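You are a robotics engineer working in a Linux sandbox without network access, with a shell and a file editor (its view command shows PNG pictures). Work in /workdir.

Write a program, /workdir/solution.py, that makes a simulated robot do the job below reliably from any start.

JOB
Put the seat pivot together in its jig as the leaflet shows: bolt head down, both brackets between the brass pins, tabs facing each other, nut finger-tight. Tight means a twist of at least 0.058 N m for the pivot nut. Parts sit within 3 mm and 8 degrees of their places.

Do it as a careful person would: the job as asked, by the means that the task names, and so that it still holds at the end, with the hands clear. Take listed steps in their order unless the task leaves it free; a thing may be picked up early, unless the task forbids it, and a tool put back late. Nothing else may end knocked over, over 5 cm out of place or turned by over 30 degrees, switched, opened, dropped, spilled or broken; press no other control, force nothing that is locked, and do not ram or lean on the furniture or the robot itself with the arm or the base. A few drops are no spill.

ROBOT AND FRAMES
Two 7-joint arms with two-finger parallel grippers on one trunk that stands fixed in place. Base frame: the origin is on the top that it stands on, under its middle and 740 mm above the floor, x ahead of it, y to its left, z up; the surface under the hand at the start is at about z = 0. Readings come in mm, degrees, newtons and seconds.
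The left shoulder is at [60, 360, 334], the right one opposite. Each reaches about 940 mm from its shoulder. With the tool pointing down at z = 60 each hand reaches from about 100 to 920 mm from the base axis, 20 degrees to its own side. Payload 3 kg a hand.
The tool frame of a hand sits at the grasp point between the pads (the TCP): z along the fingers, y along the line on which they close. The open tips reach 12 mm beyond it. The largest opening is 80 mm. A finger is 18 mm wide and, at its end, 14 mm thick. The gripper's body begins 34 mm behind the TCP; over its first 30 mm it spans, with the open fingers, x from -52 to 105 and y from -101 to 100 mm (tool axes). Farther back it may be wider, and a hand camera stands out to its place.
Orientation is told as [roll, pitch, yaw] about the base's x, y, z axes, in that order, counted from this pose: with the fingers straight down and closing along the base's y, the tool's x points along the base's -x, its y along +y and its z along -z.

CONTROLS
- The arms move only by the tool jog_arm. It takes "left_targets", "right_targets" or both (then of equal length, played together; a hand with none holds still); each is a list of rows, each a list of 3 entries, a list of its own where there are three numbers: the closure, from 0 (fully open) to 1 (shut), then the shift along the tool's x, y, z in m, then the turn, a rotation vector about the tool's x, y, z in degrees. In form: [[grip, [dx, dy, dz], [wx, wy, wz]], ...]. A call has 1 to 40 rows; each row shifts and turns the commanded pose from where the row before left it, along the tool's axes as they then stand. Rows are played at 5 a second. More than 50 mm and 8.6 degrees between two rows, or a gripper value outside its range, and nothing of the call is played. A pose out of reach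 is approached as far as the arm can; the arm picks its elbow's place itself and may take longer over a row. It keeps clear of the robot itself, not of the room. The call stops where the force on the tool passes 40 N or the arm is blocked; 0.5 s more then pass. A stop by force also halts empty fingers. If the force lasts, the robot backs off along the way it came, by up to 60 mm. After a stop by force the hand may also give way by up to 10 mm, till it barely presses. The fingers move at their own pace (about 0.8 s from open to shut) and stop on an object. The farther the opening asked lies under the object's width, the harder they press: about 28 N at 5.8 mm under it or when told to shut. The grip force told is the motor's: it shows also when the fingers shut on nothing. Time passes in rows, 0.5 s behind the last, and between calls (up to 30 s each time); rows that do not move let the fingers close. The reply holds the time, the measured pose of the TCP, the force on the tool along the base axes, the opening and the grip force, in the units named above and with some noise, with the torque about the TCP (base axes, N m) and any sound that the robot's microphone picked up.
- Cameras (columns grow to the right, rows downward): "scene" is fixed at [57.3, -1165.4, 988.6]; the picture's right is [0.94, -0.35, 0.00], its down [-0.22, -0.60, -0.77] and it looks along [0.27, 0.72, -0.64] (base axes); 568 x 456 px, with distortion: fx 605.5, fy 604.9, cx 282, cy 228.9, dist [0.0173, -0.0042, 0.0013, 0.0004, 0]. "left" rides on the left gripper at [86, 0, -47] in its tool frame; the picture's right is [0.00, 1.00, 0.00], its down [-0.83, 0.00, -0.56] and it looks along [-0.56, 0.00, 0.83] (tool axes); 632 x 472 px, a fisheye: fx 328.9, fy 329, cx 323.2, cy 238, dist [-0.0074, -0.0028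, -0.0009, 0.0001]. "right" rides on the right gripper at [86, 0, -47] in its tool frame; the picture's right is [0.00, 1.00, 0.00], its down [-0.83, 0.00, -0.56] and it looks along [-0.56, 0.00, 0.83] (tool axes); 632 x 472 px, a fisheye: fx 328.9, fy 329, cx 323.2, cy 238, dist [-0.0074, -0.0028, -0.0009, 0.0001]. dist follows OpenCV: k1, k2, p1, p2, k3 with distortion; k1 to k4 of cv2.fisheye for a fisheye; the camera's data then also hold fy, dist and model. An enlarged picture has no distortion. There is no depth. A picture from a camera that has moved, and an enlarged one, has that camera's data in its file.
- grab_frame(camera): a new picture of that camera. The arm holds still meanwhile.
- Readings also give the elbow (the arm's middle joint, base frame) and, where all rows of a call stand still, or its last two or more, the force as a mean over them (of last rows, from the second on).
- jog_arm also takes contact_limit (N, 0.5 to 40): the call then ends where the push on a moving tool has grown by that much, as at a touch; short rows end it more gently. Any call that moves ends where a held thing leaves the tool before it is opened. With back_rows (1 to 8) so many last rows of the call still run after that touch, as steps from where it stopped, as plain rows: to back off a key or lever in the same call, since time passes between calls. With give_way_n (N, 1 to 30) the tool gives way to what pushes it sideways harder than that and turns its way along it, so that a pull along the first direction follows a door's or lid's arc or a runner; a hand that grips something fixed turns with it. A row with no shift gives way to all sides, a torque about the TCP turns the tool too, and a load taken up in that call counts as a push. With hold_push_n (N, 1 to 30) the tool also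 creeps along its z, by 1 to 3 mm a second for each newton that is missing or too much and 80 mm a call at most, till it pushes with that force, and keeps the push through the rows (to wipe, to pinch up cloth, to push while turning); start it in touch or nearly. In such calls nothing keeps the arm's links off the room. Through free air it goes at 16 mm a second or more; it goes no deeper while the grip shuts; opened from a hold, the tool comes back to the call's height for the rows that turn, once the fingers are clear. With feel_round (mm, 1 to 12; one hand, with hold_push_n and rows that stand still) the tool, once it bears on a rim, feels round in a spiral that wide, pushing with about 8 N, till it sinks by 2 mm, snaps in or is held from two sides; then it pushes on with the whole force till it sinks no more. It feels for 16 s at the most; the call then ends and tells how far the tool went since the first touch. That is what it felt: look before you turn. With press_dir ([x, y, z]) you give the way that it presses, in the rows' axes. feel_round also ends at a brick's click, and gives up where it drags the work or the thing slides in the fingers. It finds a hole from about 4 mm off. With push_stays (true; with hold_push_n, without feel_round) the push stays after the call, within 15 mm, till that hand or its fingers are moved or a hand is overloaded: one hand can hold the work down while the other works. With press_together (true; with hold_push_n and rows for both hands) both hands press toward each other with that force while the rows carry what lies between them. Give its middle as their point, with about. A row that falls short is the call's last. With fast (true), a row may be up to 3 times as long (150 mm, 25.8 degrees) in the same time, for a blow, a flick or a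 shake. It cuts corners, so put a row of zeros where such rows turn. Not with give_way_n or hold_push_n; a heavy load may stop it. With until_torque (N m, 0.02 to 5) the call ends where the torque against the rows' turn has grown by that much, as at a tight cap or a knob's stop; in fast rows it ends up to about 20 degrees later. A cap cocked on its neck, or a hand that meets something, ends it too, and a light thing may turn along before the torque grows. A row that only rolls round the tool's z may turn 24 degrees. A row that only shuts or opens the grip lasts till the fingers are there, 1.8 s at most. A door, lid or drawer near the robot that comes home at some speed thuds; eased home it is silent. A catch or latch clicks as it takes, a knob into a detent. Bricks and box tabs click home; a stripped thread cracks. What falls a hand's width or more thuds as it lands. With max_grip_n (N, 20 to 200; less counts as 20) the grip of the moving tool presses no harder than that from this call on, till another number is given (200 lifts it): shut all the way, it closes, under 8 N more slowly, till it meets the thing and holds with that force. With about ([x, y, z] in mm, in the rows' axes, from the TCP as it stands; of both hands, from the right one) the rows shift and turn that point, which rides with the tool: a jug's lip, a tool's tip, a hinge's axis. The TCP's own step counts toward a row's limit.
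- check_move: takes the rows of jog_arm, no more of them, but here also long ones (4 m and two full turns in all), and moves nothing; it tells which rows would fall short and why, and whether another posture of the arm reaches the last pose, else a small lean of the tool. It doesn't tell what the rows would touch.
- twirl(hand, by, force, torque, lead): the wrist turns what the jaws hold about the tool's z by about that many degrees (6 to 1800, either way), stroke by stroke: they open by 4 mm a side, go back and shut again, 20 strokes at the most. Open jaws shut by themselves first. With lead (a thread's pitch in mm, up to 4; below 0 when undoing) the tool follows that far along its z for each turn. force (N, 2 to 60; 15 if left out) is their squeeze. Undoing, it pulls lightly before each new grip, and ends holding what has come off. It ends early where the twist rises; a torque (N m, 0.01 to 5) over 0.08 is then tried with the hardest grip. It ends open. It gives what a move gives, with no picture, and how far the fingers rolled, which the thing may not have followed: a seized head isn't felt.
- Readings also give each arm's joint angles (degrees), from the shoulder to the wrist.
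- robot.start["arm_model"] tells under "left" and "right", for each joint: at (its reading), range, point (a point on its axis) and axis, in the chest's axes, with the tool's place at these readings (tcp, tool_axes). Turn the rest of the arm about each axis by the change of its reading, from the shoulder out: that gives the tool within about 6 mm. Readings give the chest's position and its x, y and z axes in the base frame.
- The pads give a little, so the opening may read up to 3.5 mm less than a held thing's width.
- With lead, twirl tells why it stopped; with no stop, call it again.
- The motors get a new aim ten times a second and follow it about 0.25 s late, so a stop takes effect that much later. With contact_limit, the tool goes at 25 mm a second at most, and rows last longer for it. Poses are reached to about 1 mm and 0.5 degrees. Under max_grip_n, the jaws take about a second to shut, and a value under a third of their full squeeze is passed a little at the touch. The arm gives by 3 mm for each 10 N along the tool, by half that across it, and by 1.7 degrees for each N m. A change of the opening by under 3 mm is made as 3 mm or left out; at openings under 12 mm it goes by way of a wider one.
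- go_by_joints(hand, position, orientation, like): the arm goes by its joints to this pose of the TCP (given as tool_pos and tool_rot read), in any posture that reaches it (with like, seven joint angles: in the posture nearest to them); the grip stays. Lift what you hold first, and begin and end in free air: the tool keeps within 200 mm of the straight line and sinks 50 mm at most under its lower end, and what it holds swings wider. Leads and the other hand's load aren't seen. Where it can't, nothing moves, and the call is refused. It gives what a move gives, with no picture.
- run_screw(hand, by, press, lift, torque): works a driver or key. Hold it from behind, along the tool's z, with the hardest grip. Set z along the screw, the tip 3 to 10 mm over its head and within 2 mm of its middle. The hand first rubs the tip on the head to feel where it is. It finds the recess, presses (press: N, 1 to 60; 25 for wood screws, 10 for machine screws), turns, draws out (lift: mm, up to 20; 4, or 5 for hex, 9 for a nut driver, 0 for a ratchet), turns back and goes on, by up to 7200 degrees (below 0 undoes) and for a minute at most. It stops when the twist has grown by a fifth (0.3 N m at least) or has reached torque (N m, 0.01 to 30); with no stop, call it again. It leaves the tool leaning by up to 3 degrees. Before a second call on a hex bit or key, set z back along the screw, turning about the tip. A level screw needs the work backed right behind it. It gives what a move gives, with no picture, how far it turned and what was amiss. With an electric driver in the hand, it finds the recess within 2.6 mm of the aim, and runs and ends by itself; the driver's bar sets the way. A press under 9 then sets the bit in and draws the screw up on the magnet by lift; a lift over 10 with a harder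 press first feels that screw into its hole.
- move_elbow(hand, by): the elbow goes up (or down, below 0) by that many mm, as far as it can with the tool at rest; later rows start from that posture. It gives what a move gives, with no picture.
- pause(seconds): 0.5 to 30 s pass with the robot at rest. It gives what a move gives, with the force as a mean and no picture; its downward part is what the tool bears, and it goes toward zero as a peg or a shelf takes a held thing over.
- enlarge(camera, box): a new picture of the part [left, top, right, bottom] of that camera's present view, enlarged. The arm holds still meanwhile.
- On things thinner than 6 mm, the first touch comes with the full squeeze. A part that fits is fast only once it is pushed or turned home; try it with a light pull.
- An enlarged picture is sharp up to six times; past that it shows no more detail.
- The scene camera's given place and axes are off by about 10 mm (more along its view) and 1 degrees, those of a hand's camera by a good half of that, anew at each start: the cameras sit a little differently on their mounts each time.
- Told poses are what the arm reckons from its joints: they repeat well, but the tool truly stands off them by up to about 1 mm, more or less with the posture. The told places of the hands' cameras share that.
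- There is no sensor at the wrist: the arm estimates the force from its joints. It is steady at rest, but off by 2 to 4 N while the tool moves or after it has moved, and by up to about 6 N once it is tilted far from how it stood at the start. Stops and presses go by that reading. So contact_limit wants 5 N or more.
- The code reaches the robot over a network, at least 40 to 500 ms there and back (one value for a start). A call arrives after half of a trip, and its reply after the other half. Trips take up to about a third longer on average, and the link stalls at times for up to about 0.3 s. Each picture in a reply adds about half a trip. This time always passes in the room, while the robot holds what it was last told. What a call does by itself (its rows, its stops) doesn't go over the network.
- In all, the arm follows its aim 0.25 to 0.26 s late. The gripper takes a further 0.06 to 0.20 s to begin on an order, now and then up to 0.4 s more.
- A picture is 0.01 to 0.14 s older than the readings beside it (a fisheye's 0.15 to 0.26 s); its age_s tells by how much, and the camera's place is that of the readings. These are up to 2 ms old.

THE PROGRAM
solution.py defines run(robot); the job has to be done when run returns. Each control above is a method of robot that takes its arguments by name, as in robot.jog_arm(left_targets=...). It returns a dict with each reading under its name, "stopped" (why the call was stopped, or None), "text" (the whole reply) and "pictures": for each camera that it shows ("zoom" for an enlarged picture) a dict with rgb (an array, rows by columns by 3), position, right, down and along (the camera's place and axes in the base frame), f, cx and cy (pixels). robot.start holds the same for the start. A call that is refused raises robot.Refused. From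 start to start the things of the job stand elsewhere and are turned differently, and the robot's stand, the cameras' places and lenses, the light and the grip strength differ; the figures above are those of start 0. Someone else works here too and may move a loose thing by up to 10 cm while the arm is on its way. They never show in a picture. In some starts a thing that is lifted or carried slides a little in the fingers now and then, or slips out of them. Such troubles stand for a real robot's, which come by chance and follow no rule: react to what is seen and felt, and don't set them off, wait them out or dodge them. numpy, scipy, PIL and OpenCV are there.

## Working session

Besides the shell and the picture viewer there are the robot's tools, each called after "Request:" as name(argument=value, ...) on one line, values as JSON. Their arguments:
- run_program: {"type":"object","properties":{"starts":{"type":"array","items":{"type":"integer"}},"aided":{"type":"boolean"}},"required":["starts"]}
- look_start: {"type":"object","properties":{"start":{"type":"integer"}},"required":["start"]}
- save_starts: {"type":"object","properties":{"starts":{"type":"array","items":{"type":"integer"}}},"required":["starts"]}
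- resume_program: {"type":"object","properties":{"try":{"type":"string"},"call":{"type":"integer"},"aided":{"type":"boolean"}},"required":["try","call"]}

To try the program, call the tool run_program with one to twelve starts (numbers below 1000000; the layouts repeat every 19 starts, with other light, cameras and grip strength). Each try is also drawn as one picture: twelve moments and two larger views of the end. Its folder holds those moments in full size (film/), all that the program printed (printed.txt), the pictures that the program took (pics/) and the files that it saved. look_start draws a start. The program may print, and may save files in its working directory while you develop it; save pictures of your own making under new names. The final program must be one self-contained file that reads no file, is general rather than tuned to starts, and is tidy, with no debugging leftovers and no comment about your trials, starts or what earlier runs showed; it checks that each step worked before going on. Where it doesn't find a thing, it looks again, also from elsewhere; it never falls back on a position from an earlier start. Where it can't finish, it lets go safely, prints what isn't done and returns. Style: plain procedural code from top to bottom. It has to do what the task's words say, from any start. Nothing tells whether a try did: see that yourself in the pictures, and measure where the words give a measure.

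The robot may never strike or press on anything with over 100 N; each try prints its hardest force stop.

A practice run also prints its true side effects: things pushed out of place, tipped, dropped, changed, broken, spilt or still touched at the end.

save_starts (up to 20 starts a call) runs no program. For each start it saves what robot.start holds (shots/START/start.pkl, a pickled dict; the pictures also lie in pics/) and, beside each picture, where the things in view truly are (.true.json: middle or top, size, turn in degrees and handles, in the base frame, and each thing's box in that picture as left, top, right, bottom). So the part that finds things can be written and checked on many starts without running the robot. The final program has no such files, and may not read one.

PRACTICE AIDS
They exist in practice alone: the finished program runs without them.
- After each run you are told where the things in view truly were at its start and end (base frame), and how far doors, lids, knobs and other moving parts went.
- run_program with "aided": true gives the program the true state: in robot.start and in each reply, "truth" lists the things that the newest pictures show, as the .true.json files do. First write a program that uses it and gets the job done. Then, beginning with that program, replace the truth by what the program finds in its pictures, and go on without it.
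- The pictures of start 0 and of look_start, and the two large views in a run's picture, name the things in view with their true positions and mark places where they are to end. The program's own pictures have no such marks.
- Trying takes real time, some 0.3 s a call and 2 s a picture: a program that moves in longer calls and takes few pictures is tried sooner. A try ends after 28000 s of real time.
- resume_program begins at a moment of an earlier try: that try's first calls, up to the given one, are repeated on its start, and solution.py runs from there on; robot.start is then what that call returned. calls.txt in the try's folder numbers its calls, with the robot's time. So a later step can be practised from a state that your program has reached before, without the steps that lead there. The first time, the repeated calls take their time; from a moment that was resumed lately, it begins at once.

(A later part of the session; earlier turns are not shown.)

```bash
cd /workdir && cat src/00_head* src/20_arm*
```

```text
"""Assemble the seat pivot in its jig.

Order, from the leaflet: bolt (head in the hexagon pocket), lower bracket (tab
up), washer, spacer, tube, spacer, washer, upper bracket (tab down), nut.

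Lengths are in mm and angles in degrees. A pose is a 4 x 4 matrix, in the base
frame unless its name says otherwise.
"""
from functools import cache
from types import SimpleNamespace

import cv2
import numpy as np
from scipy.optimize import least_squares
from scipy.spatial.transform import Rotation

HANDS = ("left", "right")
OTHER = {"left": "right", "right": "left"}

# What the program knows: the robot, its last readings and the things it has seen.
state = SimpleNamespace()


class Setback(Exception):
    """A step did not work. It may be tried again."""


class GiveUp(Exception):
    """The job cannot be finished."""


class Refusal(Setback):
    """The robot refused a call, and nothing moved."""


# ---------------------------------------------------------------- the arms

SIDE = {"left": -1.0, "right": 1.0}
UPPER_ARM = np.array([82.5, 0.0, 316.0])
FOREARM = np.array([-82.5, 0.0, 384.0])
WRIST_TO_TCP = np.array([-88.0, 0.0, 207.0])
CAMERA_PLACE = np.array([86.0, 0.0, -48.0])
TWIN_MARGIN = 22.0
PARKED = np.array([-142.0, -15.0, 0.0, 125.0, 0.0, 70.0, -20.0])
READY = np.array([10.0, -30.0, 0.0, 135.0, 0.0, 75.0, 0.0])

HAND_BODY = [block((-22, -102, -62), (22, 102, -35), 8),
             block((-32, -102, -145), (32, 102, -62), 20),
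             block((-53, -19, -82), (-22, 19, -37)),
             block((66, -17, -72), (106, 17, -34)),
             block((25, -10, -104), (90, 10, -62))]
FIXTURES = [post(0, 0, 55, 0, 110), block((-115, -40, 0), (70, 40, 125), 20),
            post(-80, 0, 40, 0, 1300), block((690, -1200, 0), (1000, 1200, 1300))]
ARM_FEET = [block((-90, y - 100, 0), (135, y + 100, 330), 50) for y in (-360, 360)]


def fingers(opening):
    solids = []
    for side in (turn(), turn(z=180)):
        solids.append(block((-9, opening / 2, -10), (9, opening / 2 + 14, 12), pose=side))
        solids.append(block((-11, opening / 2 + 5, -36), (11, opening / 2 + 26, -10), pose=side))
    return solids


def spin(axis, angles):
    """Rotation matrices about the y (1) or the z (2) axis."""
    c, s = np.cos(np.radians(angles)), np.sin(np.radians(angles))
    i, j = (axis + 1) % 3, (axis + 2) % 3
    result = np.zeros((len(c), 3, 3))
    result[:, axis, axis] = 1
    result[:, i, i], result[:, i, j], result[:, j, i], result[:, j, j] = c, -s, s, c
    return result


def shoulder_of(hand):
    return np.array([60.0, -360.0 * SIDE[hand], 334.0])


def chain(hand, joints):
    """For rows of joint angles: each link's axes, a point on each joint, and the TCP."""
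    axes = [spin(2, SIDE[hand] * joints[:, 0])]
    for i in range(1, 7):
        axes.append(axes[-1] @ (spin(1, joints[:, i]) if i % 2
                                else spin(2, SIDE[hand] * joints[:, i])))
    shoulder = np.tile(shoulder_of(hand), (len(joints), 1))
    elbow = shoulder + axes[2] @ UPPER_ARM
    wrist = elbow + axes[3] @ FOREARM
    tcp = wrist + axes[5] @ WRIST_TO_TCP
    return axes, [shoulder, shoulder, shoulder, elbow, wrist, wrist, tcp]


def pose_at(hand, joints):
    axes, points = chain(hand, joints[None])
    pose = shift(*points[6][0])
    pose[:3, :3] = axes[6][0]
    return pose


def limit_room(hand, joints):
    """How far the joints are from their stops, and the elbow from being stretched."""
    low, high = np.array(state.robot.start["arm_model"][hand]["range"]).T
    return np.minimum(np.minimum(joints - low, high - joints).min(-1), joints[..., 3] - 36)


def postures(hand, pose):
    """The joint angles that reach pose, sampled over the last joint's range."""
    low, high = np.array(state.robot.start["arm_model"][hand]["range"]).T
    last = np.tile(np.arange(low[6], high[6], 2.0), 4)
    wrist_way = np.tile(np.repeat([1, -1], len(last) // 4), 2)
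    shoulder_way = np.repeat([1, -1], len(last) // 2)
    sixth = pose[:3, :3] @ spin(2, -SIDE[hand] * last)
    reach = pose[:3, 3] - sixth @ WRIST_TO_TCP - shoulder_of(hand)
    a, b = np.linalg.norm(UPPER_ARM), np.linalg.norm(FOREARM)
    bend = ((reach ** 2).sum(1) - a * a - b * b) / (2 * a * b)
    fourth = np.degrees(np.arccos(np.clip(bend, -1, 1)) + np.arccos(UPPER_ARM @ FOREARM / a / b))
    in_fourth = spin(1, -fourth) @ UPPER_ARM + FOREARM
    in_sixth = np.einsum("nij,ni->nj", sixth, reach)
    slope = in_fourth[:, 2] / np.hypot(in_sixth[:, 0], in_sixth[:, 2])
    pitch = np.degrees(np.arctan2(-in_sixth[:, 0], in_sixth[:, 2])
                       + wrist_way * np.arccos(np.clip(slope, -1, 1)))
    in_fifth = np.einsum("nij,nj->ni", spin(1, pitch), in_sixth)
    roll = np.degrees(np.arctan2(0, in_fourth[:, 0]) - np.arctan2(in_fifth[:, 1], in_fifth[:, 0]))
    third = sixth @ spin(1, -pitch) @ spin(2, -roll) @ spin(1, -fourth)
    swing = np.degrees(np.arctan2(shoulder_way * third[:, 1, 2], shoulder_way * third[:, 0, 2]))
    lift = shoulder_way * np.degrees(np.arccos(np.clip(third[:, 2, 2], -1, 1)))
    swivel = np.degrees(np.arctan2(shoulder_way * third[:, 2, 1], -shoulder_way * third[:, 2, 0]))
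    joints = np.c_[SIDE[hand] * swing, lift, SIDE[hand] * swivel, fourth,
                   SIDE[hand] * roll, pitch, last]
    joints = low + (joints - low) % 360
    return joints[(np.abs(bend) < 1) & (np.abs(slope) < 1) & (joints < high).all(1)]


def track(hand, joints, pose):
    """Move each posture to a pose nearby with the least joint motion; also tell the miss."""
    for _ in range(3):
        axes, points = chain(hand, joints)
        left = Rotation.from_matrix(pose[:3, :3] @ axes[6].transpose(0, 2, 1)).as_rotvec()
        error = np.c_[pose[:3, 3] - points[6], 300 * left]
        columns = []
        for i in range(7):
            axis = axes[i][:, :, 1] if i % 2 else SIDE[hand] * axes[i][:, :, 2]
            columns.append(np.c_[np.cross(axis, points[6] - points[i]), 300 * axis])
        jacobian = np.stack(columns, -1)
        square = jacobian @ jacobian.transpose(0, 2, 1) + 100 * np.eye(6)
        push = np.linalg.solve(square, error[..., None])
        joints = joints + np.degrees((jacobian * push).sum(1))
    return joints, np.linalg.norm(error, axis=1)


def link_balls(hand, joints):
    """Middles and radii of balls that cover the arm, from its foot to the hand."""
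    axes, points = chain(hand, joints)
    layout = [(0, 0, (0, 0, -280), 75), (0, 0, (0, 0, -200), 65), (0, 0, (0, 0, -110), 62),
              (0, 0, (0, -55, 0), 65), (0, 0, (0, 55, 0), 65),
              (1, 0, (0, 0, 110), 62), (1, 0, (0, 0, 210), 62),
              (3, 3, (0, -50, 0), 62), (3, 3, (0, 50, 0), 62), (3, 3, (-82, 0, 80), 62),
              (4, 4, (0, 0, -210), 62), (4, 4, (0, 60, -110), 55),
              (4, 4, (0, 60, 0), 58), (4, 4, (0, 0, 0), 56),
              (5, 4, (-88, 0, -25), 52), (5, 4, (-88, 0, 45), 50)]
    middles = [points[joint] + axes[link] @ np.array(place, float)
               for link, joint, place, _ in layout]
    return np.stack(middles, 1), np.array([ball[3] for ball in layout])


def obstacles(leave_out=()):
    """The solids of the room and of the things that lie about."""
    solids = list(FIXTURES)
    for thing in state.things:
        if not any(thing is other for other in leave_out):
            solids += placed(thing.pose, SOLIDS[thing.kind])
    return solids


def hand_points(hand, spacing):
    """Points on the hand and on what it holds, in the tool's frame."""
    solids = HAND_BODY + fingers(state.reading[hand + "_finger_gap"])
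    if state.held[hand] is not None:
        solids = solids + placed(state.held[hand].pose, SOLIDS[state.held[hand].kind])
    return skin(solids, spacing)


def arm_room(hand, joints, with_hand=False):
    """For rows of joint angles, two least gaps: to the room, and to the robot itself.

    Without the hand it is a plan's check, in which the twin counts as parked.
    """
    middles, radii = link_balls(hand, joints)
    axes, points = chain(hand, joints)
    outline = hand_points(hand, 25 if with_hand else 45)
    tool = np.einsum("nij,kj->nki", axes[6], outline) + points[6][:, None]
    moving = np.concatenate([middles[:, 5:], tool], 1)
    sizes = np.r_[radii[5:], np.zeros(len(outline))]
    count = len(sizes) if with_hand else len(radii) - 5
    solids = near_to(obstacles(), moving[:, :count], 120)
    to_room = np.minimum(distance_to(solids, moving[:, :count]), moving[:, :count, 2]) - sizes[:count]
    twin = joints_of(OTHER[hand]) if with_hand else PARKED
    balls = list(zip(link_balls(OTHER[hand], twin[None])[0][0], radii))[1:]
    balls.append((carry(pose_at(OTHER[hand], twin), (0, 0, -60)), 115))
    to_robot = [np.linalg.norm(moving - middle, axis=2) - sizes - radius - TWIN_MARGIN
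                for middle, radius in balls]
    to_robot += [np.linalg.norm(moving[:, 7:] - middles[:, i, None], axis=2) - sizes[7:] - radii[i]
                 for i in range(1, 7)]
    for foot in (shoulder_of(each) * (1, 1, 0) for each in HANDS):
        to_robot.append(np.linalg.norm(moving - foot - 54 * UP, axis=2) - sizes - 91)
        to_robot.append(np.linalg.norm(points[6] - foot - 15 * UP, axis=1, keepdims=True) - 126)
    return np.c_[to_room.min(1), np.hstack(to_robot).min(1)]


def hand_room(points, poses, solids, reach=30):
    """The least gap between points of the tool's frame, taken through poses, and the solids."""
    swept = np.stack([carry(pose, points) for pose in poses])
    return distance_to(near_to(solids, swept, reach), swept).min()


def best_posture(hand, poses):
    """The posture at the first pose from which the arm best passes through all the others.

    Returns its cost and joint angles; the cost is infinite where there is none.
    """
    first = postures(hand, poses[0])
    first = first[limit_room(hand, first) > 3]
    first = first[::1 + len(first) // 80]
    if not len(first):
        return np.inf, None
    joints, limits, room = first, limit_room(hand, first), arm_room(hand, first)
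    cost = np.abs(first - joints_of(hand)).max(1) / 200 + ((first[:, [2, 4]] / 100) ** 2).sum(1)
    for start, end in zip(poses, poses[1:]):
        for pose in steps(start, end, 20, 8):
            before = joints
            joints, miss = track(hand, joints, pose)
            limits = np.minimum(limits, limit_room(hand, joints))
            cost += np.where(miss > 1.5, np.inf, (np.abs(joints - before).max(1) / 20) ** 4)
        room = np.minimum(room, arm_room(hand, joints))
    cost += 2 * np.clip(1 - limits / 20, 0, 2) ** 2 + np.clip(1 - room / (50, 60), 0, 2) ** 2 @ (2, 4)
    for failed in state.unreached[hand]:
        cost += 6 * (np.abs(first - failed) < (15, 15, 25, 15, 25, 15, 30)).all(1)
    cost[(limits < 2) | (room.min(1) < 8)] = np.inf
    return cost.min(), first[cost.argmin()]


def way_is_clear(hand, start, end):
    """Whether a straight joint move keeps its distance; near a tight end it may keep less."""
    way = np.linspace(start, end, int(np.abs(end - start).max() / 3) + 2)
    room, places = arm_room(hand, way, with_hand=True), chain(hand, way)[1][6]
    wanted = np.full(room.shape, 30.0)
    for i in (0, -1):
        away = np.maximum(np.linalg.norm(places - places[i], axis=1) - 80, 0)
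        wanted = np.minimum(wanted, room[i] - (3, 5) + np.outer(away, (0.25, 0.1)))
    return (room >= wanted).all()


def raised(hand, joints, height):
    """The posture with the tool drawn straight up to this height, as far as that is clear."""
    result, pose = joints[None], pose_at(hand, joints)
    wanted = np.minimum(arm_room(hand, result, with_hand=True) - 3, (30, 40))
    for above in steps(pose, shift(z=max(20, height - pose[2, 3])) @ pose, 20, 8):
        higher, miss = track(hand, result, above)
        if (miss[0] > 1.5 or limit_room(hand, higher)[0] < 2
                or (arm_room(hand, higher, with_hand=True) < wanted).any()):
            break
        result = higher
    return result[0] if way_is_clear(hand, joints, result[0]) else joints


def joint_way(hand, goal):
    """Postures that lead to goal by clear, straight joint moves, no higher than need be."""
    start = joints_of(hand)
    if way_is_clear(hand, start, goal):
        return [goal]
    for height in (150, 200, 260, 330):
        ends = [raised(hand, joints, height) for joints in (start, goal)]
        if way_is_clear(hand, *ends):
            return ends + [goal]
    middle = (ends[0] + ends[1]) / 2
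    ready = np.r_[middle[0], READY[1:6], middle[6]]
    trials = [(middle + ready) / 2, ready, READY]
    trials += list((middle + ready) / 2 + np.random.default_rng(0).normal(0, 20, (100, 7)))
    for via in trials:
        if (limit_room(hand, via) > 3 and (pose_at(hand, via)[:3, 3] < (600, 800, 650)).all()
                and arm_room(hand, via[None], with_hand=True).min() > 30
                and way_is_clear(hand, ends[0], via) and way_is_clear(hand, via, ends[1])):
            return [ends[0], via, ends[1], goal]
    raise Setback("no clear way for the %s arm" % hand)
```

```bash
cd /workdir && cat src/25_move* src/30_cam* 
```

```text
# ---------------------------------------------------------------- moving

def command(name, **arguments):
    """Call one of the robot's controls and keep its readings."""
    try:
        reply = getattr(state.robot, name)(**arguments)
    except state.robot.Refused as refusal:
        raise Refusal("%s was refused: %s" % (name, refusal))
    if "left_tool_pos" in reply:
        state.reading = reply
    return reply


def joints_of(hand):
    return np.array(state.reading[hand + "_joint angles"], float)


def tool_pose(hand):
    roll, pitch, yaw = state.reading[hand + "_tool_rot"]
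    return (shift(*state.reading[hand + "_tool_pos"])
            @ turn(z=yaw) @ turn(y=pitch) @ turn(x=roll) @ turn(y=180))


def rows_through(hand, poses, length=45.0):
    rows, start = [], tool_pose(hand)
    for end in poses:
        for pose in steps(start, end, length, 8.0):
            way = inverse(start) @ pose
            rows.append([state.grip[hand], (way[:3, 3] / 1000).tolist(), twist_of(way).tolist()])
            start = pose
    return rows


def play(hand, rows, **options):
    """Play rows of any number. Returns why they were stopped, or None."""
    for i in range(0, len(rows), 40):
        stopped = command("jog_arm", **{hand + "_targets": rows[i:i + 40]}, **options)["stopped"]
        if stopped:
            return stopped
    return None


def still(hand, count=1):
    return [[state.grip[hand], [0.0] * 3, [0.0] * 3]] * count


def glide(hand, *poses, length=45.0):
    """Move the tool in straight lines through free air."""
    for way in (poses, poses[-1:]):
        stopped = play(hand, rows_through(hand, way, length) + still(hand))
        if stopped:
            break
        if np.linalg.norm(tool_pose(hand)[:3, 3] - poses[-1][:3, 3]) < 4:
            return
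    raise Setback("the %s hand did not get there: %s" % (hand, stopped))


def by_joints(hand, joints):
    """Go to a posture in one joint move. Returns False where the robot refuses it."""
    pose, before = pose_at(hand, joints), joints_of(hand)
    angles = Rotation.from_matrix((pose @ turn(y=180))[:3, :3]).as_euler("xyz", True)
    try:
        stopped = command("go_by_joints", hand=hand, position=pose[:3, 3].tolist(),
                          orientation=angles.tolist(), like=joints.tolist())["stopped"] or ""
    except Refusal as refusal:
        note("refused", hand, joints.round(), pose[:3, 3].round(), arm_room(hand, joints[None], True)[0].round(), str(refusal)[26:200])
        return False
    if "force" in stopped or "blocked" in stopped:
        state.bumps += 1
        if state.bumps > 3:
            raise GiveUp("the %s arm runs into something" % hand)
        by_joints(hand, before)
    if stopped or np.linalg.norm(tool_pose(hand)[:3, 3] - pose[:3, 3]) > 8:
        raise Setback("the %s arm was stopped: %s" % (hand, stopped))
    return True


def follow(hand, end):
    """Keep to the straight joint move to end, in stretches. One that is refused is jogged, if
    it is a short last one or does not lead closer to the robot itself."""
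    swing = np.abs(end - joints_of(hand)) * (1, 1, 1, 1, 1, 1, 0.6)
    way = np.linspace(joints_of(hand), end, int(np.ceil(swing.max() / 6 - 0.15)) + 1)[1:]
    while len(way):
        longest = int(np.ceil(len(way) / np.ceil(len(way) / 12)))
        for count in sorted({longest, (longest + 1) // 2, min(longest, 2)}, reverse=True):
            if by_joints(hand, way[count - 1]):
                break
        else:
            rest = inverse(tool_pose(hand)) @ pose_at(hand, end)
            now, then = arm_room(hand, np.array([joints_of(hand), way[count - 1]]), True)[:, 1]
            if np.linalg.norm(rest[:3, 3]) < 160 and np.linalg.norm(twist_of(rest)) < 20:
                count = len(way)
            elif then < min(70, now - 3):
                raise Setback("the %s arm may not go there" % hand)
            glide(hand, *[pose_at(hand, joints) for joints in way[:count]], length=25)
            note("jogged", joints_of(hand) - way[count - 1])
        way = way[count:]


def go_to_posture(hand, goal):
    try:
        for end in joint_way(hand, goal):
            follow(hand, end)
    except Setback:
        if state.held[hand] is None or holding(hand):
            state.unreached[hand].append(goal)
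        raise


def park(hand):
    if np.abs(joints_of(hand) - PARKED)[:6].max() > 15:
        go_to_posture(hand, PARKED)


def travel(hand, *poses):
    """Go to the first pose, in a posture that also passes through the others."""
    park(OTHER[hand])
    cost, goal = best_posture(hand, poses)
    if not np.isfinite(cost):
        raise Setback("out of the %s arm's reach" % hand)
    go_to_posture(hand, goal)


def set_opening(hand, opening):
    state.grip[hand] = float(np.clip(1 - opening / 80, 0, 1))
    play(hand, still(hand, 2))


def begin(robot):
    state.robot, state.reading = robot, robot.start
    state.grip = dict.fromkeys(HANDS, 0.0)
    state.held = dict.fromkeys(HANDS)
    state.unreached = {hand: [] for hand in HANDS}
    state.mount = {hand: np.eye(4) for hand in HANDS}
    state.camera_in_tool = {
        hand: inverse(tool_pose(hand)) @ as_view(robot.start["pictures"][hand], hand).told
        for hand in HANDS}
    state.things, state.leads, state.visits, state.lost_at = [], [], [], None
    state.bumps, state.tight = 0, False


# ---------------------------------------------------------------- pictures

def as_view(picture, hand):
    """A picture with what is needed to measure in it."""
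    u, _, v = np.linalg.svd(np.array([picture["right"], picture["down"], picture["along"]]).T)
    told = shift(*picture["position"])
    told[:3, :3] = u @ v
    return SimpleNamespace(
        rgb=picture["rgb"], told=told, hand=hand, tool=tool_pose(hand), maps={},
        opening=state.reading[hand + "_finger_gap"], dist=picture.get("dist"),
        focal=np.array([picture["f"], picture.get("fy", picture["f"])]),
        middle=np.array([picture["cx"], picture["cy"]]))


def camera_of(view):
    return view.told @ state.mount[view.hand]


def project(view, points):
    """Pixels of points that are given in the camera's frame."""
    flat, depth = points[..., :2], points[..., 2:]
    if view.dist is None:
        return flat / np.maximum(depth, 1e-3) * view.focal + view.middle
    angle = np.arctan2(np.linalg.norm(flat, axis=-1, keepdims=True), depth)
    bent = angle * np.polyval(np.r_[view.dist[::-1], 1], angle ** 2)
    return unit(flat) * bent * view.focal + view.middle


def pixels_of(view, points):
    return project(view, carry(inverse(camera_of(view)), points))


def in_frame(view, pixels, margin=4):
    size = np.array(view.rgb.shape[1::-1])
    return ((pixels > margin) & (pixels < size - 1 - margin)).all(-1)


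def present_view(hand):
    """The hand camera's lens and place as it now stands, without a new picture."""
    view = as_view(state.robot.start["pictures"][hand], hand)
    view.told = tool_pose(hand) @ state.camera_in_tool[hand]
    return view


def enlarge(hand, box):
    return as_view(command("enlarge", camera=hand, box=box)["pictures"]["zoom"], hand)


def close_up(hand, point, radius):
    """An enlarged picture of the ball of this radius round point."""
    view = present_view(hand)
    middle = pixels_of(view, point)
    half = radius / np.linalg.norm(point - camera_of(view)[:3, 3]) * view.focal[0]
    low = np.maximum(middle - max(half, 30), 0)
    high = np.minimum(middle + max(half, 30), view.rgb.shape[1::-1])
    if (high - low < 20).any():
        raise Setback("the place to look at is out of the camera's view")
    view = enlarge(hand, [*low.tolist(), *high.tolist()])
    view.target = point
    return view


def viewing_pose(point, yaw, distance, slant, lean=0.0):
    """The tool pose whose camera sees point from this distance, slant degrees off plumb."""
    eye = shift(*point) @ turn(z=yaw) @ turn(y=-slant) @ shift(z=distance)
    return pointing_down(eye[:3, 3], yaw, lean) @ shift(*-CAMERA_PLACE)


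def obstruction(eye, point, solids):
    """From 0, where the line of sight keeps well clear of the solids, to 1 where it is cut."""
    line = point + np.linspace(20, np.linalg.norm(eye - point), 60)[:, None] * unit(eye - point)
    return np.clip(1 - distance_to(solids, line).min() / 10, 0, 1)


def go_to_look(hands, point, distance, slant, yaws, leave_out=()):
    """Bring a hand camera to see point, from the first of the yaws that suits. Returns both."""
    options = []
    for hand in hands:
        points = hand_points(hand, 12)
        for rank, yaw in enumerate(yaws):
            for extra, least_slant, lean in ((0, 0, 0), (0, 0, -25), (50, 0, 0), (50, 0, -25),
                                             (55, 40, 0), (55, 40, 25), (130, 0, -25), (130, 40, 0)):
                pose = viewing_pose(point, yaw, distance + extra, max(slant, least_slant), lean)
                if hand_room(points, [pose], obstacles()) > 25:
                    cost, goal = best_posture(hand, [pose])
                    eye = carry(pose, CAMERA_PLACE)
                    cost += 8 * obstruction(eye, point, obstacles(leave_out) + ARM_FEET) ** 2
                    cost += 0.3 * rank + extra / 40 + abs(lean) / 50 + 2 * hands.index(hand)
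                    options.append((cost, hand, yaw, goal))
                    if cost < 2 + 0.3 * rank:
                        break
            if options and min(option[0] for option in options) < 1.5 + 0.3 * rank:
                break
    for cost, hand, yaw, goal in sorted(options, key=lambda option: option[0])[:4]:
        if np.isfinite(cost):
            try:
                park(OTHER[hand])
                go_to_posture(hand, goal)
                play(hand, still(hand))
                return hand, yaw
            except Setback as setback:
                print("Trying another view:", setback)
    raise Setback("no place to look from")
```

```bash
cd /workdir && cat src/50_grasp*
```

```text
# ---------------------------------------------------------------- choosing a grasp
#
# A hold is (drawback, pose of the tool in the part's frame, width between the fingers).

TABLE = [block((-300, -1200, -50), (1200, 1200, 0))]
HOVER = 20.0
SPARES = (8.0, 4.5)


def holds_about(drawback, frame, width, leans, depths, offsets=(0,)):
    """Holds from above the frame: the tool leans, and stands back and aside by so much."""
    return [(drawback + abs(lean) / 25 + 0.5 * rank + abs(offset) / 5,
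             frame @ pointing_down((0, 0, 0), 0, lean) @ shift(offset, 0, -depth), width)
            for lean in leans for rank, depth in enumerate(depths) for offset in offsets]


def bracket_holds(kind):
    """Holds across the edges of a bracket's strip and of its tab."""
    holds = []
    for way in (turn(), turn(z=180)):
        for length in np.r_[0:BEND_END + SECOND_LEG:6]:
            curved = np.clip(min(length - LEG + 9, BEND_END + 9 - length), 0, 9)
            bulge = curved ** 2 / 24
            drawback = 0.3 + 0.2 * bulge + 1.0 * (0 < curved < 9) + 1.5 * (length < 15)
            for roll in (0, 10, -10, 20, -20):
                sink = STRIP * np.sin(np.radians(abs(roll)))
                holds += holds_about(drawback + abs(roll) / 8,
                                     on_strip(length) @ shift(y=bulge / 2) @ turn(x=roll) @ way,
                                     2 * STRIP + bulge, (0, 15, -15, -30, -45),
                                     np.array([4, 7, 9.5, 11]) - sink)
        for length, drawback in ((11, 0.2), (17, 0.2), (22, 0.9)):
            for roll in (0, 10, -10):
                frame = on_strip(BEND_END + SECOND_LEG) @ turn(x=roll) @ way
                frame[:3, 3] = carry(tab_frame(1 if kind == "lower bracket" else -1), (length, 0, 0))
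                holds += holds_about(drawback + abs(roll) / 8, frame, 2 * STRIP,
                                     (0, 8, 16, -8, -16, -30, -45),
                                     (0, 4) if kind == "lower bracket" else (0, 4, 8, 12), (0, 3, -3))
    return holds


@cache
def holds_on(kind, for_jig):
    """The ways to hold a part, the best first; more of them if it is only to be moved."""
    if kind == "bolt":
        holds = holds_about(0, shift(z=-16), 8.0, (0, -20, -45), (0,))
        for along in (42, 30, 18, 54, 8, 68, 82):
            for lean in (85, 76, 92, 65, 110, 125):
                frame = shift(z=-along) @ turn(y=lean)
                underside = carry(frame @ turn(y=180), hand_skin(16, 2))[:, 2].min()
                may_stand = lean < 95 and underside > 1 - BOLT_LENGTH
                holds += holds_about(abs(along - 42) / 25 + abs(lean - 82) / 20 + 3 * (not may_stand),
                                     frame, 8.0, (0,), (6, 8, 9.5, 11))
    elif kind == "nut" and for_jig:
        holds = holds_about(0, shift(z=1), 13.0, (0,), (9.2,), (0, 3, -3))
    elif kind == "nut":
        holds = holds_about(0, np.eye(4), 14.5, (0, 22, -45, -60, -75, -90), (6, 8.5, 10.5, 12.5), (0, 4, -4))
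    elif kind in BRACKETS:
        holds = bracket_holds(kind)
        if not for_jig:
            mirrored = bracket_holds(BRACKETS[kind == BRACKETS[0]])
            holds += [(drawback, np.diag([1, 1, -1, 1]) @ hold @ np.diag([1, -1, 1, 1]), width)
                      for drawback, hold, width in mirrored]
    elif kind == "tube":
        holds = holds_about(0, shift(z=17), 22.0, (0, 15, -15, -30, -45), (0, 4))
        holds += holds_about(0, shift(z=10), 22.0, (-70, -80, -88), (3, 6, 8.5), (0, 7, -7))
    else:
        depths = (4, 7, 9.5, 11.2) if kind == "washer" else (7.9, 9.5, 11.5, 13.5)
        width = 2 * RADIUS[kind]
        holds = holds_about(0, np.eye(4), width, (0, 15, -15, 23, -30, -45), depths, (0, 4.5, -4.5))
        holds += holds_about(0, np.eye(4), width, (-70, -80), (5, 7, 9), (0, 4, -4, 7, -7))
    return sorted(holds, key=lambda hold: hold[0])


def right_side_up(kind, pose):
    return kind in ("washer", "spacer", "tube") or pose[2, 2] > 0.6


def look_alikes(kind, pose):
    """The poses in which the part would look the same as at pose."""
    if kind in BRACKETS:
        return [pose]
    if kind == "nut" and right_side_up(kind, pose):
        return [pose @ turn(z=yaw) for yaw in range(30, 390, 60)]
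    if tilt_of(pose) > 5:
        pose = pose @ turn(z=-np.degrees(np.arctan2(pose[2, 0], pose[2, 1])) + 90)
    flips = (0,) if kind == "bolt" else (0, 180)
    return [pose @ turn(x=flip) @ turn(z=yaw) for flip in flips for yaw in range(0, 360, 15)]


def seat_at(step):
    """Where the part of this step of the leaflet belongs."""
    if step == 0:
        return the("jig").pose @ shift(z=POCKET_FLOOR + BOLT_LENGTH)
    below = sum(HEIGHT[kind] for kind in ORDER[1:step])
    return the("jig").pose @ shift(z=PLATE_TOP + below + HEIGHT[ORDER[step]] / 2)


def seat_of(kind):
    """Where the bolt, or else the next part, belongs."""
    return seat_at(ORDER.index(kind, 0 if kind == "bolt" else steps_done()))


def steps_done():
    return sum(thing.fitted for thing in state.things)


def entry_height(kind):
    """How far above its seat the part is when it first meets the pocket or the bolt."""
    if kind == "bolt":
        return PLATE_TOP - POCKET_FLOOR
    return POCKET_FLOOR + BOLT_LENGTH - seat_of(kind)[2, 3] + HEIGHT[kind] / 2


@cache
def hand_skin(opening, margin):
    """Points on the fingers, and on the hand's body grown by margin."""
    body = [(frame, half + margin, radius + margin) for frame, half, radius in HAND_BODY]
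    return np.vstack([skin(fingers(opening), 3.5), skin(body, 6.5)])


def backed_off(tool, distance):
    """The tool drawn back along the steepest line that keeps between the fingers."""
    way = unit(UP - tool[:3, 1] * tool[2, 1])
    return shift(*distance * way) @ tool


def ways_to_take(thing, hold, opening, solids):
    """A list of (drawback, poses from above the part to lifted), for one hold."""
    points = hand_skin(opening, 2)
    itself = placed(thing.pose, SOLIDS[thing.kind])
    ways = []
    for pose in look_alikes(thing.kind, thing.pose):
        tool = pose @ hold
        lean = 180 - tilt_of(tool)
        if lean > 55 or any(hand_room(points[::n], [tool], solids, 2) < 1 for n in (12, 1)):
            continue
        room = hand_room(points, [backed_off(tool, d) for d in (6, 14, 26, 45)], solids, 8)
        if room > 1.2 and hand_room(points, [backed_off(tool, d) for d in (0, 12, 25)], itself) > 1:
            ways.append((2.5 * max(0, 1 - room / 7) + (lean / 40) ** 2,
                         [backed_off(tool, 50), tool, shift(z=45) @ tool]))
    return sorted(ways, key=lambda way: way[0])


def surroundings(thing):
    return near_to(obstacles([thing]) + TABLE, thing.pose[:3, 3], 280)


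def ways_to_put(kind, hold, width, margin, seats=None):
    """A list of (drawback, poses from above the jig to where the part is let go)."""
    seat, entry = seat_of(kind), entry_height(kind)
    points, solids = hand_skin(width + 8, margin), obstacles() + TABLE
    may_drop = {"washer": entry - 12, "spacer": entry - 12, "tube": 30, "lower bracket": 40}.get(kind, 0)
    ways = []
    for pose in seats or look_alikes(kind, seat):
        tool = pose @ hold
        if tilt_of(tool) < 95:
            continue
        heights = np.r_[np.arange(entry + HOVER, 0, -5), 0]
        near = near_to(solids, np.array([carry(shift(z=z) @ tool, points) for z in heights[[0, -1]]]), 12)
        drop, least = np.inf, 10.0
        for z in heights:
            room = hand_room(points, [shift(z=z) @ tool], near, 12)
            if room + 1.5 * (z < 3) < 1 + margin / 2:
                break
            drop, least = z, min(least, room + 10 * (z < max(0, may_drop) + 9))
        if drop > max(0, may_drop):
            continue
        hover = shift(z=heights[0]) @ tool
        target = carry(seat, (0, 0, entry - HEIGHT[kind] / 2)) if kind != "bolt" else carry(
            seat, (0, 0, entry - BOLT_LENGTH))
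        hides = obstruction(carry(hover, CAMERA_PLACE), target, solids_of("jig")) > 0
        tight = 1 - least / 10
        ways.append((drop / (12 if kind in BRACKETS else 100) + 2 * hides + 2 * tight, [hover, shift(z=drop) @ tool]))
    return sorted(ways, key=lambda way: way[0])


def easiest(hand, ways, bound=np.inf):
    """The way that has the least drawback for this arm: (drawback, poses)."""
    best = (np.inf, None)
    ranked = sorted((drawback + np.linalg.norm(twist_of(inverse(turn(y=180)) @ poses[0])) / 400, i)
                    for i, (drawback, poses) in enumerate(ways))
    for drawback, i in ranked:
        if drawback + 1.0 > min(best[0], bound):
            break
        cost = drawback + best_posture(hand, ways[i][1])[0]
        if cost < best[0]:
            best = (cost, ways[i][1])
    return best


def righting_leans(kind, hold, width):
    """The leans of the tool at which a part so held can touch the table, as (the part's tilt,
    lean), the most nearly upright first."""
    leans = np.arange(-92, 50, 3)
    ups = np.array([pointing_down((0, 0, 0), 0, lean)[2, :3] for lean in leans]).T
    lowest = (carry(inverse(hold), skin(SOLIDS[kind], 4)) @ ups).min(0)
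    touches = lowest - (hand_skin(width + 8, 2) @ ups).min(0) < 2.5
    tilts = np.degrees(np.arccos(np.clip(hold[2, :3] @ ups, -1, 1)))
    return sorted(zip(tilts[touches], leans[touches])) + [(180, 0)]


def plan_grasp(thing, for_jig):
    """The best grasp: hand, poses, width and opening. It may have to suit the jig as well."""
    best, solids = SimpleNamespace(cost=np.inf), surroundings(thing)
    options = [(drawback + 2 * SPARES.index(spare), hold, width, width + spare)
               for drawback, hold, width in holds_on(thing.kind, for_jig) for spare in SPARES]
    for drawback, hold, width, opening in sorted(options, key=lambda option: option[0]):
        if drawback + 1.5 > best.cost:
            break
        takes = ways_to_take(thing, hold, opening, solids)
        if thing.kind != "bolt" and not right_side_up(thing.kind, thing.pose):
            takes = [(cost + righting_leans(thing.kind, inverse(thing.pose) @ poses[1], width)[0][0] / 6,
                      poses) for cost, poses in takes]
            takes.sort(key=lambda way: way[0])
        if not takes or drawback + takes[0][0] + 1.5 > best.cost:
            continue
        puts = ways_to_put(thing.kind, hold, width, 3) if for_jig else [(0, None)]
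        if not puts:
            continue
        for hand, cost in zip(hands_for(thing.pose[:3, 3]), (drawback, drawback + 0.5)):
            take, poses = easiest(hand, takes, best.cost - cost - puts[0][0] - 0.5)
            cost += take
            if poses is not None and for_jig:
                cost += easiest(hand, puts, best.cost - cost)[0]
            if cost < best.cost:
                best = SimpleNamespace(cost=cost, hand=hand, poses=poses, width=width, opening=opening)
    note("grasp cost", best.cost)
    return best if np.isfinite(best.cost) else None


def hemmed_in_later(thing):
    """Whether the growing stack would make this part much harder to grasp than it is now."""
    turn_comes = len(ORDER) - 1 - ORDER[::-1].index(thing.kind)
    stack = [solid for step in range(turn_comes)
             for solid in placed(seat_at(step), SOLIDS[ORDER[step]])]

    def least_drawback(solids):
        best = np.inf
        for drawback, hold, width in holds_on(thing.kind, True):
            if drawback < best:
                takes = ways_to_take(thing, hold, width + SPARES[0], solids)
                best = min([best] + [drawback + take[0] for take in takes])
        return best

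    solids = surroundings(thing)
    return least_drawback(solids + stack) > least_drawback(solids) + 1.5


def ways_to_set_down(hand, tool):
    """A list of (drawback, poses) that set the held part on the open table, tool tilted so."""
    held = state.held[hand]
    middle = middle_of(held.kind, tool @ held.pose)
    lowest = carry(tool @ held.pose, skin(SOLIDS[held.kind], 3))[:, 2].min()
    lowest_of_hand = carry(tool, hand_skin(held.width + 8, 2))[:, 2].min() - 1
    if lowest - lowest_of_hand > 4:
        return []
    grid = np.array([(x, y, 5.0) for x in range(260, 561, 30) for y in range(-540, 361, 30)])
    wanted = 110 if held.kind in BRACKETS + ("bolt",) else 65
    gaps = np.minimum(distance_to(obstacles(), grid),
                      distance_to(solids_of("jig", "leaflet"), grid) - 45)
    costs = 8 * np.maximum(1 - gaps / wanted, 0) + np.linalg.norm(grid - middle, axis=1) / 300
    points, ways = hand_points(hand, 6), []
    for i in np.argsort(costs)[[0, 1, 2, 4, 7, 11, 16, 22]]:
        for yaw in range(0, 360, 45):
            down = (shift(*grid[i, :2], -min(lowest, lowest_of_hand)) @ turn(z=yaw)
                    @ shift(*-middle[:2]) @ tool)
            poses = [shift(z=45) @ down, down, cleared(down, held.kind)]
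            if hand_room(points, poses, obstacles()) > 12:
                ways.append((costs[i], poses))
    return ways


def cleared(tool, kind):
    """Where the tool goes once it has let go of a part that it has set down."""
    if kind in SMALL:
        return backed_off(tool, 45)
    return shift(z=15) @ tool @ shift(z=-45 if kind == "bolt" else -90)


def plan_to_set_down(hand):
    """The poses that set the held part down: as it lay, or as nearly right side up as may be."""
    held = state.held[hand]
    as_it_lay = held.taken_from @ inverse(held.pose)
    if held.kind == "bolt" and not is_lying(held.taken_from):
        return [shift(z=45) @ as_it_lay, as_it_lay, shift(z=45) @ as_it_lay]
    tools = [as_it_lay, held.taken_at]
    if held.kind == "bolt":
        tools.insert(0, shift(*held.taken_from[:3, 3]) @ inverse(held.pose))
    elif not right_side_up(held.kind, held.taken_from):
        tools[:0] = [pointing_down(held.taken_at[:3, 3], 0, lean) for _, lean in
                     righting_leans(held.kind, inverse(held.pose), held.width)[:8:2]]
    for tool in tools:
        poses = easiest(hand, ways_to_set_down(hand, tool))[1]
        if poses is not None:
            return poses
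    raise Setback("there is no place to set the %s down" % held.kind)
```

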